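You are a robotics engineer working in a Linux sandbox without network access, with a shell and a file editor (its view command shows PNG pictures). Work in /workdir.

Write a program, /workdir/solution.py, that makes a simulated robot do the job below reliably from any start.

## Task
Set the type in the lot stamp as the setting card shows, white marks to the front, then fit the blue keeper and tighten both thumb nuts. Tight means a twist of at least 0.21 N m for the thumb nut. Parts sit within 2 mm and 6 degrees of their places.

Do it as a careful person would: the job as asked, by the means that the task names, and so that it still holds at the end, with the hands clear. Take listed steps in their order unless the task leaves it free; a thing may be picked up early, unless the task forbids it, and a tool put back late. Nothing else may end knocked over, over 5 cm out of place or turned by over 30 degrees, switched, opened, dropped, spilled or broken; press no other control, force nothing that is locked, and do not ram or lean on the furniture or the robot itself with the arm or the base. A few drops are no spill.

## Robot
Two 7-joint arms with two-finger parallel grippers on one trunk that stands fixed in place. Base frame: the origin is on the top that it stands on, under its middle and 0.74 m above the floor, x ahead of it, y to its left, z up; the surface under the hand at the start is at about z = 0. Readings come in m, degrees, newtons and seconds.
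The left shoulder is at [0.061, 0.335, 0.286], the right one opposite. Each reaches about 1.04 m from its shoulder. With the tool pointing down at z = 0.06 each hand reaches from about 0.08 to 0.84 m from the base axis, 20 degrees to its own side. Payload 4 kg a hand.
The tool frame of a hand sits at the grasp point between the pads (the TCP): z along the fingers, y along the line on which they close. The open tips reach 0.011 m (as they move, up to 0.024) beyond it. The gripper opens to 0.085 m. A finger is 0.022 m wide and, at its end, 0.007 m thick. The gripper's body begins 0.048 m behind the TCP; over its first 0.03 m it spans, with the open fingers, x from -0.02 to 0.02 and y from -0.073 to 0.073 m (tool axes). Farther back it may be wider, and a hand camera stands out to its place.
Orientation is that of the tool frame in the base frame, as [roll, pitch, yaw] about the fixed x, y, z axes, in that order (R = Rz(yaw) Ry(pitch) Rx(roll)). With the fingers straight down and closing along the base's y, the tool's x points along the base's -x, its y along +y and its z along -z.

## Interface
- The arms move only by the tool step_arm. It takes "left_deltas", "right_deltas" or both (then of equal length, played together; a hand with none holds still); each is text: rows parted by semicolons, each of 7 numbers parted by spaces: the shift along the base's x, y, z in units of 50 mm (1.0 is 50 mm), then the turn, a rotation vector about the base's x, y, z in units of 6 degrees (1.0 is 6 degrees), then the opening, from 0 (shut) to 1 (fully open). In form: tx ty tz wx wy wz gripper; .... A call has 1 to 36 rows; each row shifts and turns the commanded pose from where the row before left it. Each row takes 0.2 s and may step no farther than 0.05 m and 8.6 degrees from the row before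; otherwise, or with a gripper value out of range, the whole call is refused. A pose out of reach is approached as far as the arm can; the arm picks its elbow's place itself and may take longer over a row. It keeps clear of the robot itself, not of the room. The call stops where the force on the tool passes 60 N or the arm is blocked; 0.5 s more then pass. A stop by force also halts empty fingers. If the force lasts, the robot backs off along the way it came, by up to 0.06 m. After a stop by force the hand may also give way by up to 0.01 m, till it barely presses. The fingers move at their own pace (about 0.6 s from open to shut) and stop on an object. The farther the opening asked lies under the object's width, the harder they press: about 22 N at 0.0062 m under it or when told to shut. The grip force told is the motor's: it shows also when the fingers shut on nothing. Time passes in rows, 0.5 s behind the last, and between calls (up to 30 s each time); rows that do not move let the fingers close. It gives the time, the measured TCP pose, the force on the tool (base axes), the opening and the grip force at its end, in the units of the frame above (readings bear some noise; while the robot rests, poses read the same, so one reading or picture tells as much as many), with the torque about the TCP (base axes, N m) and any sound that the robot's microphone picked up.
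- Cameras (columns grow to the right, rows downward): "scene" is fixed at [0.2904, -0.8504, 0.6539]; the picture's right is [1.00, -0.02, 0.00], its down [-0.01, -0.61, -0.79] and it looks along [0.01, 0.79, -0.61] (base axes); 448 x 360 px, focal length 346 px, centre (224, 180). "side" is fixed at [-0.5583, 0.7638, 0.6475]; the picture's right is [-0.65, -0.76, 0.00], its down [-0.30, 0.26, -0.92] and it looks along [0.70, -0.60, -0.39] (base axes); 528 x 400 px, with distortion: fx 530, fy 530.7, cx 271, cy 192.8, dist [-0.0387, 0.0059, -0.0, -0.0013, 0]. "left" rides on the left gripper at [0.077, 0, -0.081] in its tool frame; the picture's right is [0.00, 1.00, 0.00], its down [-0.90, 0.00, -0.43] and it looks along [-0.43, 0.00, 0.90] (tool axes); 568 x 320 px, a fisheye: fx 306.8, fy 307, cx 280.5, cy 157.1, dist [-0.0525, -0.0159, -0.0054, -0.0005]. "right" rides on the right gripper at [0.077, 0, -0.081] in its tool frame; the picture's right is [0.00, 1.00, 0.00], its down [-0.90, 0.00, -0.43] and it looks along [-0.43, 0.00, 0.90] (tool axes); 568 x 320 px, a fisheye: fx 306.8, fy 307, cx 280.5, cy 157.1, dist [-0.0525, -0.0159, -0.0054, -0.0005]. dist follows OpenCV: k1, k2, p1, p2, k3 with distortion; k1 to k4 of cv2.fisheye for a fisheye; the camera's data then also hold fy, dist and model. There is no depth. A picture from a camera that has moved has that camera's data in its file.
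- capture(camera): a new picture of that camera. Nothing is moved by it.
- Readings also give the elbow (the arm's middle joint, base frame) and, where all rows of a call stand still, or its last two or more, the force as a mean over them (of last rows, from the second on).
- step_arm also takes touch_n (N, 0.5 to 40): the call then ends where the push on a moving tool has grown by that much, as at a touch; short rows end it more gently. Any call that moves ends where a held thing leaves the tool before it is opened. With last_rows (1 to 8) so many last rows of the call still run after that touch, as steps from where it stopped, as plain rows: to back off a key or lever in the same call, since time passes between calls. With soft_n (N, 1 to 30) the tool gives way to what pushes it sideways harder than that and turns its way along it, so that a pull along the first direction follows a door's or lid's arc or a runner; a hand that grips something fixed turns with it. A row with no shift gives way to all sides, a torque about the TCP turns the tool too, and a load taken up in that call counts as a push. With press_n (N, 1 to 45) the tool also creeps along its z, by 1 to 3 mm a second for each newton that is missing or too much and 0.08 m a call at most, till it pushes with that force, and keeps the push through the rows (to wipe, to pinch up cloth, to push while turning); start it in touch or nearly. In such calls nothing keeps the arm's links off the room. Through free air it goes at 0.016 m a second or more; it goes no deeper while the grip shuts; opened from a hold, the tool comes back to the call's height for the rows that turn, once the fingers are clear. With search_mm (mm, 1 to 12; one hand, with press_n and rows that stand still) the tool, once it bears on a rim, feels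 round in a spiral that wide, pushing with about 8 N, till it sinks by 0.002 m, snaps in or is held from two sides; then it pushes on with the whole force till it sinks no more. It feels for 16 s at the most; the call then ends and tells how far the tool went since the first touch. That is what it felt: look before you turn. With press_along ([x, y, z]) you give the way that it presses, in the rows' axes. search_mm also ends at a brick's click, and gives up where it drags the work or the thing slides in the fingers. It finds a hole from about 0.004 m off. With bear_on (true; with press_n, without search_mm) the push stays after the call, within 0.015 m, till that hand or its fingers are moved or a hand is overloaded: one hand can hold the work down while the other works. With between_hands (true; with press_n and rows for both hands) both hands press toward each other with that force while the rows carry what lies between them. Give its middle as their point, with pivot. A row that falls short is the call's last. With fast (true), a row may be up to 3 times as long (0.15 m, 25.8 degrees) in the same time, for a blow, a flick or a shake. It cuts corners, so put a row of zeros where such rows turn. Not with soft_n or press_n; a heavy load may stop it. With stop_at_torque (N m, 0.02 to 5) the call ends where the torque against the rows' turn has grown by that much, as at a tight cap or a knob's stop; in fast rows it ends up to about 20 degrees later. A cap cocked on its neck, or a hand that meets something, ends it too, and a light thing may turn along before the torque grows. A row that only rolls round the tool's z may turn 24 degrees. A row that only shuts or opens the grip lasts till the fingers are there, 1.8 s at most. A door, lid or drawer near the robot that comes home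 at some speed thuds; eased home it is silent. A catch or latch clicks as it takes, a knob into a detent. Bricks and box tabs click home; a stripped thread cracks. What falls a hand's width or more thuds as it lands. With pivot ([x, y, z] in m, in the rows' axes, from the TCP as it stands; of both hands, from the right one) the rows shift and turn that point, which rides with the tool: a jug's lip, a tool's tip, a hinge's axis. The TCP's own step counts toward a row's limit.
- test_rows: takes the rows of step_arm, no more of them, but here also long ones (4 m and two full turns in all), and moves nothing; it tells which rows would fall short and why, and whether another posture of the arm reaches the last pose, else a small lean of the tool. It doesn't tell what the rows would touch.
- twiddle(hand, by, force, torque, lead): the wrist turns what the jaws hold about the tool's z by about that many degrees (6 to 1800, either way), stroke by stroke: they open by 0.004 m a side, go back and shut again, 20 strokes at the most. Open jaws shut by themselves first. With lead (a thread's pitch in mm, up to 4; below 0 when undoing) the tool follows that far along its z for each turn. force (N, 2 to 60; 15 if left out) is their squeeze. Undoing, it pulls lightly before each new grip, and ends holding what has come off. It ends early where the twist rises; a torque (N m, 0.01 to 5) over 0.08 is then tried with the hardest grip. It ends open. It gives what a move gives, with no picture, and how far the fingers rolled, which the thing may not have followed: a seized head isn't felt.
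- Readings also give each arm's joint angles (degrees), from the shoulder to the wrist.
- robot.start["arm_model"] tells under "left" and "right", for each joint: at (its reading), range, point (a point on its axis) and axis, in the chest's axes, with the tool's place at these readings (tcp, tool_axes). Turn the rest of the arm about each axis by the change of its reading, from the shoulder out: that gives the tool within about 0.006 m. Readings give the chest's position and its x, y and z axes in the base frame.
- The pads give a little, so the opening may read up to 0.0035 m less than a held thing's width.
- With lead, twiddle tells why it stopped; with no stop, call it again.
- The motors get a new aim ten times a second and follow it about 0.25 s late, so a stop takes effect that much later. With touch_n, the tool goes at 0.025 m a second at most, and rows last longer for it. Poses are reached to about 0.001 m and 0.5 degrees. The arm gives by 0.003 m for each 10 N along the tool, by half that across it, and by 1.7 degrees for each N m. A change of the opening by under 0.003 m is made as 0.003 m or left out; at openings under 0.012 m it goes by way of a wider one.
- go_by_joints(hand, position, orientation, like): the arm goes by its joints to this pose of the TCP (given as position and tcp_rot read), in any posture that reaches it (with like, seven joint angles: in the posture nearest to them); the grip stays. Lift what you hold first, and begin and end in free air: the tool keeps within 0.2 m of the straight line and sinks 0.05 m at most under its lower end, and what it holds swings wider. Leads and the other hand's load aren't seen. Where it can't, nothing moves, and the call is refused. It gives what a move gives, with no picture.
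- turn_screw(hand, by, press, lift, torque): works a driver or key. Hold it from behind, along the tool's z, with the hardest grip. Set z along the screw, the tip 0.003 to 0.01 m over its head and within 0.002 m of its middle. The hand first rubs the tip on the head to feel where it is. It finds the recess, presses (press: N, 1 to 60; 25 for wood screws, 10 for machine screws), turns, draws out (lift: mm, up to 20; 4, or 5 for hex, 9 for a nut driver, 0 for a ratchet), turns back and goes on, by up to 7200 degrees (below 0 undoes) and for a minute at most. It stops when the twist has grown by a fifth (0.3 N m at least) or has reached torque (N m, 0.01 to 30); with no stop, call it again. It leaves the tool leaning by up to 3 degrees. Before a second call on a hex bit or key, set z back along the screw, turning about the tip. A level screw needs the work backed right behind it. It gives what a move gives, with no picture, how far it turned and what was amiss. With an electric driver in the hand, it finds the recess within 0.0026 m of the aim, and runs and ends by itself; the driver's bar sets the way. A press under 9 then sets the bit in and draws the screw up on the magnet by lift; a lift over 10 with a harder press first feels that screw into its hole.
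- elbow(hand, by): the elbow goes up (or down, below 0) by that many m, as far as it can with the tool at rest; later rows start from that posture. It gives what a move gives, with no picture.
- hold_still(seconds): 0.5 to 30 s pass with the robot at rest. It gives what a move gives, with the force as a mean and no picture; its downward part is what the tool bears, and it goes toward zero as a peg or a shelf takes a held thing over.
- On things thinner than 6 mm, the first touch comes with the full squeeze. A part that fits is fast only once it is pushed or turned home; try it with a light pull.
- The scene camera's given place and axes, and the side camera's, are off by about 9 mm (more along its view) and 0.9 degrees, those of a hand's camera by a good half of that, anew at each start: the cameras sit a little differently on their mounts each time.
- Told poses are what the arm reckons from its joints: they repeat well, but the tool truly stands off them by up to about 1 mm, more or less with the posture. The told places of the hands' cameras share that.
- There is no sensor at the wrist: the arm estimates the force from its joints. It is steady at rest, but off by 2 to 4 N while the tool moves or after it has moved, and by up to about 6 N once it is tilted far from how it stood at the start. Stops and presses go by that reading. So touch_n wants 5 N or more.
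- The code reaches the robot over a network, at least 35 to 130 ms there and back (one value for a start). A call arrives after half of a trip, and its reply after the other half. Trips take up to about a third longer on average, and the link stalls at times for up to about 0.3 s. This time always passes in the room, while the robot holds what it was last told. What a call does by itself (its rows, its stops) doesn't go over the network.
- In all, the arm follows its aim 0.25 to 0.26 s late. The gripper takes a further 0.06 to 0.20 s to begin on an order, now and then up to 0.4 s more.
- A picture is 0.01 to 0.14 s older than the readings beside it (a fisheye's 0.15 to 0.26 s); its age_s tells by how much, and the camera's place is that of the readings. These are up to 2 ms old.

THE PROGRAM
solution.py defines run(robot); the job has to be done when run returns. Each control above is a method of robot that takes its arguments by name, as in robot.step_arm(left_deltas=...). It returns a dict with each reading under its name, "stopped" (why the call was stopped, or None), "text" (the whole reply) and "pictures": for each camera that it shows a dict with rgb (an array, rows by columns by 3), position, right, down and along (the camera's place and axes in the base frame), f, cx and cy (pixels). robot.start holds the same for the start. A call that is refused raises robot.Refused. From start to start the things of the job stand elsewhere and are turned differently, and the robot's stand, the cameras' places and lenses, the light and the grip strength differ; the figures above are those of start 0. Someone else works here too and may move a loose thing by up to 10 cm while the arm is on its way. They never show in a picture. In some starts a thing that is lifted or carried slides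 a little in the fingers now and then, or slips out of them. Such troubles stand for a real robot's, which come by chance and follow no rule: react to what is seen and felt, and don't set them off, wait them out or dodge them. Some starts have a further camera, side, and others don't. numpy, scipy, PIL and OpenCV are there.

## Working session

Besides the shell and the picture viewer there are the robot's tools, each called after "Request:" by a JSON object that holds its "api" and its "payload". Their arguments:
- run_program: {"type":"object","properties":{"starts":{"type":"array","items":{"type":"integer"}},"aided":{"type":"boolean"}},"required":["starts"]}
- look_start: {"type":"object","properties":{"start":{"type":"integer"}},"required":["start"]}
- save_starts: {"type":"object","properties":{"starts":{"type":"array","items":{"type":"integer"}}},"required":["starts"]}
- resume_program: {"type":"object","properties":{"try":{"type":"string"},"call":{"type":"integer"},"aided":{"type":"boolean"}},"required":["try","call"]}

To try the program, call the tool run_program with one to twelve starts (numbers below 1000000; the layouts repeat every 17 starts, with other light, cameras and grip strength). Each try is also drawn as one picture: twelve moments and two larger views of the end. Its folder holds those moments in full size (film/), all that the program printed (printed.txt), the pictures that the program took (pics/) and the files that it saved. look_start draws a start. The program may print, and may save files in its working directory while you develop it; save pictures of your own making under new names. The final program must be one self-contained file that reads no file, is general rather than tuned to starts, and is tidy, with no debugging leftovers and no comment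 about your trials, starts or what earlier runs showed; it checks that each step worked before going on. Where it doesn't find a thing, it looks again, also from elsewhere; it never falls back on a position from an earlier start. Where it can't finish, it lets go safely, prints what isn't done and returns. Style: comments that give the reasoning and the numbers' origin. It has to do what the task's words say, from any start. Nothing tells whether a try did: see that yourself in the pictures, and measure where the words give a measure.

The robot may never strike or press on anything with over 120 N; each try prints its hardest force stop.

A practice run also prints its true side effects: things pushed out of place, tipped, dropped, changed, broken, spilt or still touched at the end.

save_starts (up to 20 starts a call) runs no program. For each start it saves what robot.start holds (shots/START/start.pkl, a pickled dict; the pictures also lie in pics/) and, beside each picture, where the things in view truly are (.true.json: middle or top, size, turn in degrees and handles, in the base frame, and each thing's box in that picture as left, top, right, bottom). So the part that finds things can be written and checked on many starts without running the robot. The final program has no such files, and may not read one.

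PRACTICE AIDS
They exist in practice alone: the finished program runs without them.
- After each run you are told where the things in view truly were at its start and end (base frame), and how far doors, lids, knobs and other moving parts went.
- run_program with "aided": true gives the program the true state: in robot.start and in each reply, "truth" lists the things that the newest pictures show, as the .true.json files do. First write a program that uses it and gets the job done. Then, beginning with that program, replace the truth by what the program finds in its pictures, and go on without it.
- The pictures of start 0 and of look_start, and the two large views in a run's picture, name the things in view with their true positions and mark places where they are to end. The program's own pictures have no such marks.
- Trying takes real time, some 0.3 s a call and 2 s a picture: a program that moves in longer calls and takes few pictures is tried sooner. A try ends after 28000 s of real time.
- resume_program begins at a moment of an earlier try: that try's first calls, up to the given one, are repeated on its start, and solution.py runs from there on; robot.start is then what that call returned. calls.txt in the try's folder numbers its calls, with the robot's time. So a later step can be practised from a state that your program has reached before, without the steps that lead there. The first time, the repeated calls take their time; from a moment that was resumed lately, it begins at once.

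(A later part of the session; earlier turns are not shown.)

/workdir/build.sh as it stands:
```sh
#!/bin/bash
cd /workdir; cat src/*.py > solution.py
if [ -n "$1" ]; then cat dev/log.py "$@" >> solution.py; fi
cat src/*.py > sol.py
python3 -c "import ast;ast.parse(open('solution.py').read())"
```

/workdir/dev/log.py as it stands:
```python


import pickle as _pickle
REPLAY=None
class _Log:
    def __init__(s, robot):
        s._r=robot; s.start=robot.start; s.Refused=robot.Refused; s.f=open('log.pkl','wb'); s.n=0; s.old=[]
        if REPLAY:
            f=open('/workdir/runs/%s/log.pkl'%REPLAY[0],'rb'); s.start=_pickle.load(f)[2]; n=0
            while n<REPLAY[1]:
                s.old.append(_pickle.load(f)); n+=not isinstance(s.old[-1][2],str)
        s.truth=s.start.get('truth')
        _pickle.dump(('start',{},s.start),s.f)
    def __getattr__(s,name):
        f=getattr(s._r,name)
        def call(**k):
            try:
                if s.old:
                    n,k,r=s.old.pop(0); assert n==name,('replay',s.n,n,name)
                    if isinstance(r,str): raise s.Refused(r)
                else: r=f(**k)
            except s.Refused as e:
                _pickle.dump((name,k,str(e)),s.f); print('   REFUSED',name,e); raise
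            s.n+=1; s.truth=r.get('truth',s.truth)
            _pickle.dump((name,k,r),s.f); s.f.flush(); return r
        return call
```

```bash
cd /workdir; ./build.sh; cmp solution.py final_072.py && cmp solution.py runs/072_start619884/solution.py && echo "clean file restored"; cut -c1-190 runs/073_start12/trace.txt | grep -v "call \(left\|right\) \(elbow\|go_by\)" | head -90
```

```text
clean file restored
1507.2 #4 look_down [-0.09 -0.13  0.  ]
1510.5 #8 look_down [ 0.01 -0.07  0.  ]
1510.5 #8 sightings n=2 0.18(560 -40 60) 0.17(595 -35 35) 0.16(630 -35 12)
1521.4 #16 recognise NUT n=2 cov 0.00 sup 0.04 (-10.7 -135.1 0.0|89.8 0.0)
1541.7 #26 recognise SPACER n=2 cov 0.00 sup 0.00 (546.5 -59.4 10.0|164.8 90.0)
1573.3 #36 look_down [-0.  -0.2  0. ]
1573.3 #36 sightings n=3 0.20(630 -35 12) 0.17(595 -40 35) 0.12(560 -40 60)
1589.5 #45 recognise NUT n=2 cov 0.82 sup 0.53 (638.3 -29.6 8.2|-23.3 65.4)
1599.3 #49 recognise NUT n=3 cov 0.77 sup 0.47 (634.5 -39.5 0.0|89.9 0.0)
1616.5 #54 recognise NUT n=4 cov 0.75 sup 0.52 (634.3 -39.3 0.0|89.8 0.0)
1635.5 #62 recognise SPACER n=2 cov 0.32 sup 0.29 (625.0 -56.1 80.0|-103.9 180.0)
1645.9 #66 recognise NUT n=3 cov 0.17 sup 0.18 (608.6 -45.6 68.0|-169.7 90.0)
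1664.7 #71 recognise SPACER n=4 cov 0.13 sup 0.11 (604.6 -38.2 80.0|-96.2 180.0)
1688.8 #79 look_down [-0.25 -0.08  0.  ]
1688.8 #79 sightings n=4 0.20(630 -35 12) 0.17(595 -40 35) 0.12(560 -40 60)
1700.8 #84 look_down [0.   0.12 0.  ]
1700.8 #84 sightings n=5 0.20(630 -35 12) 0.17(595 -40 35) 0.12(560 -40 60)
1706.1 #88 look_down [ 0.3  -0.08  0.  ]
1706.1 #88 sightings n=6 0.20(630 -35 12) 0.17(595 -40 35) 0.12(560 -40 60)
1717.6 #94 look_down [-0.35  0.12  0.  ]
1717.6 #94 sightings n=7 0.20(630 -35 12) 0.17(595 -40 35) 0.12(560 -40 60)
1731.0 #100 look_down [-0.4  -0.25  0.  ]
1731.0 #100 sightings n=8 0.20(630 -35 12) 0.17(595 -40 35) 0.12(560 -40 60)
1740.5 #104 look_down [0.35 0.12 0.  ]
1740.5 #104 sightings n=9 0.20(630 -35 12) 0.17(595 -40 35) 0.12(560 -40 60)
1748.8 #108 look_down [ 0.4  -0.25  0.  ]
1748.8 #108 sightings n=10 0.20(630 -35 12) 0.17(600 -40 35)
1748.8 #108 seek TROUBLE cannot find the thumb nut again
1748.8 #108 >>> Trying again for the right thumb nut: cannot find the thumb nut again.
1750.6 #109 free_hand 
1763.1 #115 locate_chase sup 0.97 0.97 0.97 0.97 (324.8, -129.1, -89.74)
1778.3 #120 confirm False (-42.4 -99.0 0.0|-0.1 0.0) sup 0.00 like 
1778.3 #120 roll_call missing []
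1791.2 #126 look_down [-0.09 -0.13  0.  ]
1794.5 #130 look_down [ 0.01 -0.07  0.  ]
1794.5 #130 sightings n=2 0.14(555 -40 60) 0.14(595 -40 35) 0.13(630 -40 12)
1817.9 #140 recognise SPACER n=2 cov 0.00 sup 0.00 (-37.9 -149.8 10.0|149.7 90.0)
1840.6 #149 recognise NUT n=2 cov 0.00 sup 0.00 (545.6 -69.1 14.0|44.7 90.0)
1858.4 #155 look_down [ 0.  -0.2  0. ]
1858.4 #155 sightings n=3 0.19(625 -40 12) 0.17(595 -45 35) 0.12(560 -50 60)
1878.6 #164 recognise NUT n=2 cov 0.81 sup 0.44 (633.5 -38.3 16.0|92.4 180.0)
1887.8 #168 recognise NUT n=3 cov 0.82 sup 0.76 (636.9 -29.2 7.0|-16.4 74.8)
1887.8 #168 seek (636.9 -29.2 7.0|-16.4 74.8)
1887.8 #168 relocate 
1887.8 #168 recover 
1887.8 #168 next_move == the right thumb nut thumb nut right 45/30 DETOUR
1908.4 #174 confirm True (637.6 -29.2 7.0|-16.8 74.8) sup 0.79 like 1.00
1913.3 #178 confirm True (637.6 -29.2 7.0|-15.7 74.8) sup 0.69 like 1.00
1918.0 #181 lift hold (0.4 -0.0 -30.6|23.2 -23.2 -87.8) w 28.0
1939.5 #190 put_down 
1939.5 #190 next_move == the right thumb nut thumb nut right 0/0 
1945.3 #194 confirm True (-121.0 -100.2 0.0|90.0 0.0) sup 0.91 0.47 like 0.99
1949.4 #198 confirm True (-120.9 -100.2 0.0|89.9 0.0) sup 0.96 0.16 like 1.00
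1954.0 #201 lift hold (0.7 -0.0 -31.2|-0.0 -0.2 0.0) w 27.2
1959.3 #205 sight_load (122.1 -0.2 93.6|0.3 0.3) hold (0.4 -0.3 -31.2|-0.0 -0.4 -0.0) sup 0.88 like 1.00
1959.3 #205 find_stud [-1.3 -1.   0. ]
1959.3 #205 sight_seat sup  chase (323.8, -127.9, -89.74)
1961.9 #208 sight_load (122.2 -0.7 70.4|0.3 0.4) hold (0.4 -0.4 -31.2|-0.0 -0.5 -0.0) sup 0.91 like 1.00
1964.3 #209 insert (123.1 -0.2 62.0|0.2 0.1) F [-2.8, -3.7, 1.2]
2026.5 #210 call right twiddle (900, 0.15, 850.0, [0.3249, -0.2517, 0.0903]) 
2027.7 #212 sight_nut True (122.0 0.0 58.7|-0.0 0.0) sup 0.82 0.82 0.81 0.56 like 1.00
2099.9 #214 call right twiddle (900, 0.15, 900.0, [0.3245, -0.2512, 0.0868]) 
2101.0 #216 sight_nut True (122.0 0.0 55.8|-0.0 0.0) sup 0.75 0.16 0.16 0.18 like 0.98
2152.0 #218 call right twiddle (745, 0.15, 399.0, [0.325, -0.2518, 0.0852]) the twist at the wrist rose to the torque asked for
2153.2 #220 sight_nut True (122.0 0.0 54.1|-0.0 0.0) sup 0.44 0.14 0.18 0.16 like 1.00
2165.8 #222 call right twiddle (60, 0.35, 1.0, [0.3249, -0.2516, 0.0851]) the twist at the wrist rose to the torque asked for
2166.9 #224 sight_nut True (122.0 0.0 54.0|-0.0 0.0) sup 0.21 0.18 0.23 0.19 like 1.00
2182.8 #226 call right twiddle (60, 0.35, 60.0, [0.3249, -0.2513, 0.0851]) 
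2184.0 #228 sight_nut True (122.0 0.0 54.0|-0.0 0.0) sup 0.18 0.16 0.11 0.23 like 1.00
2196.3 #230 call right twiddle (60, 0.35, 1.0, [0.3249, -0.2514, 0.0849]) the twist at the wrist rose to the torque asked for
2197.5 #232 sight_nut True (122.0 0.0 54.0|-0.0 0.0) sup 0.19 0.21 0.19 0.25 like 1.00
2199.7 #234 tighten 
2199.7 #234 >>> fitted
2200.4 #235 free_hand 
2201.9 #237 free_hand 
```

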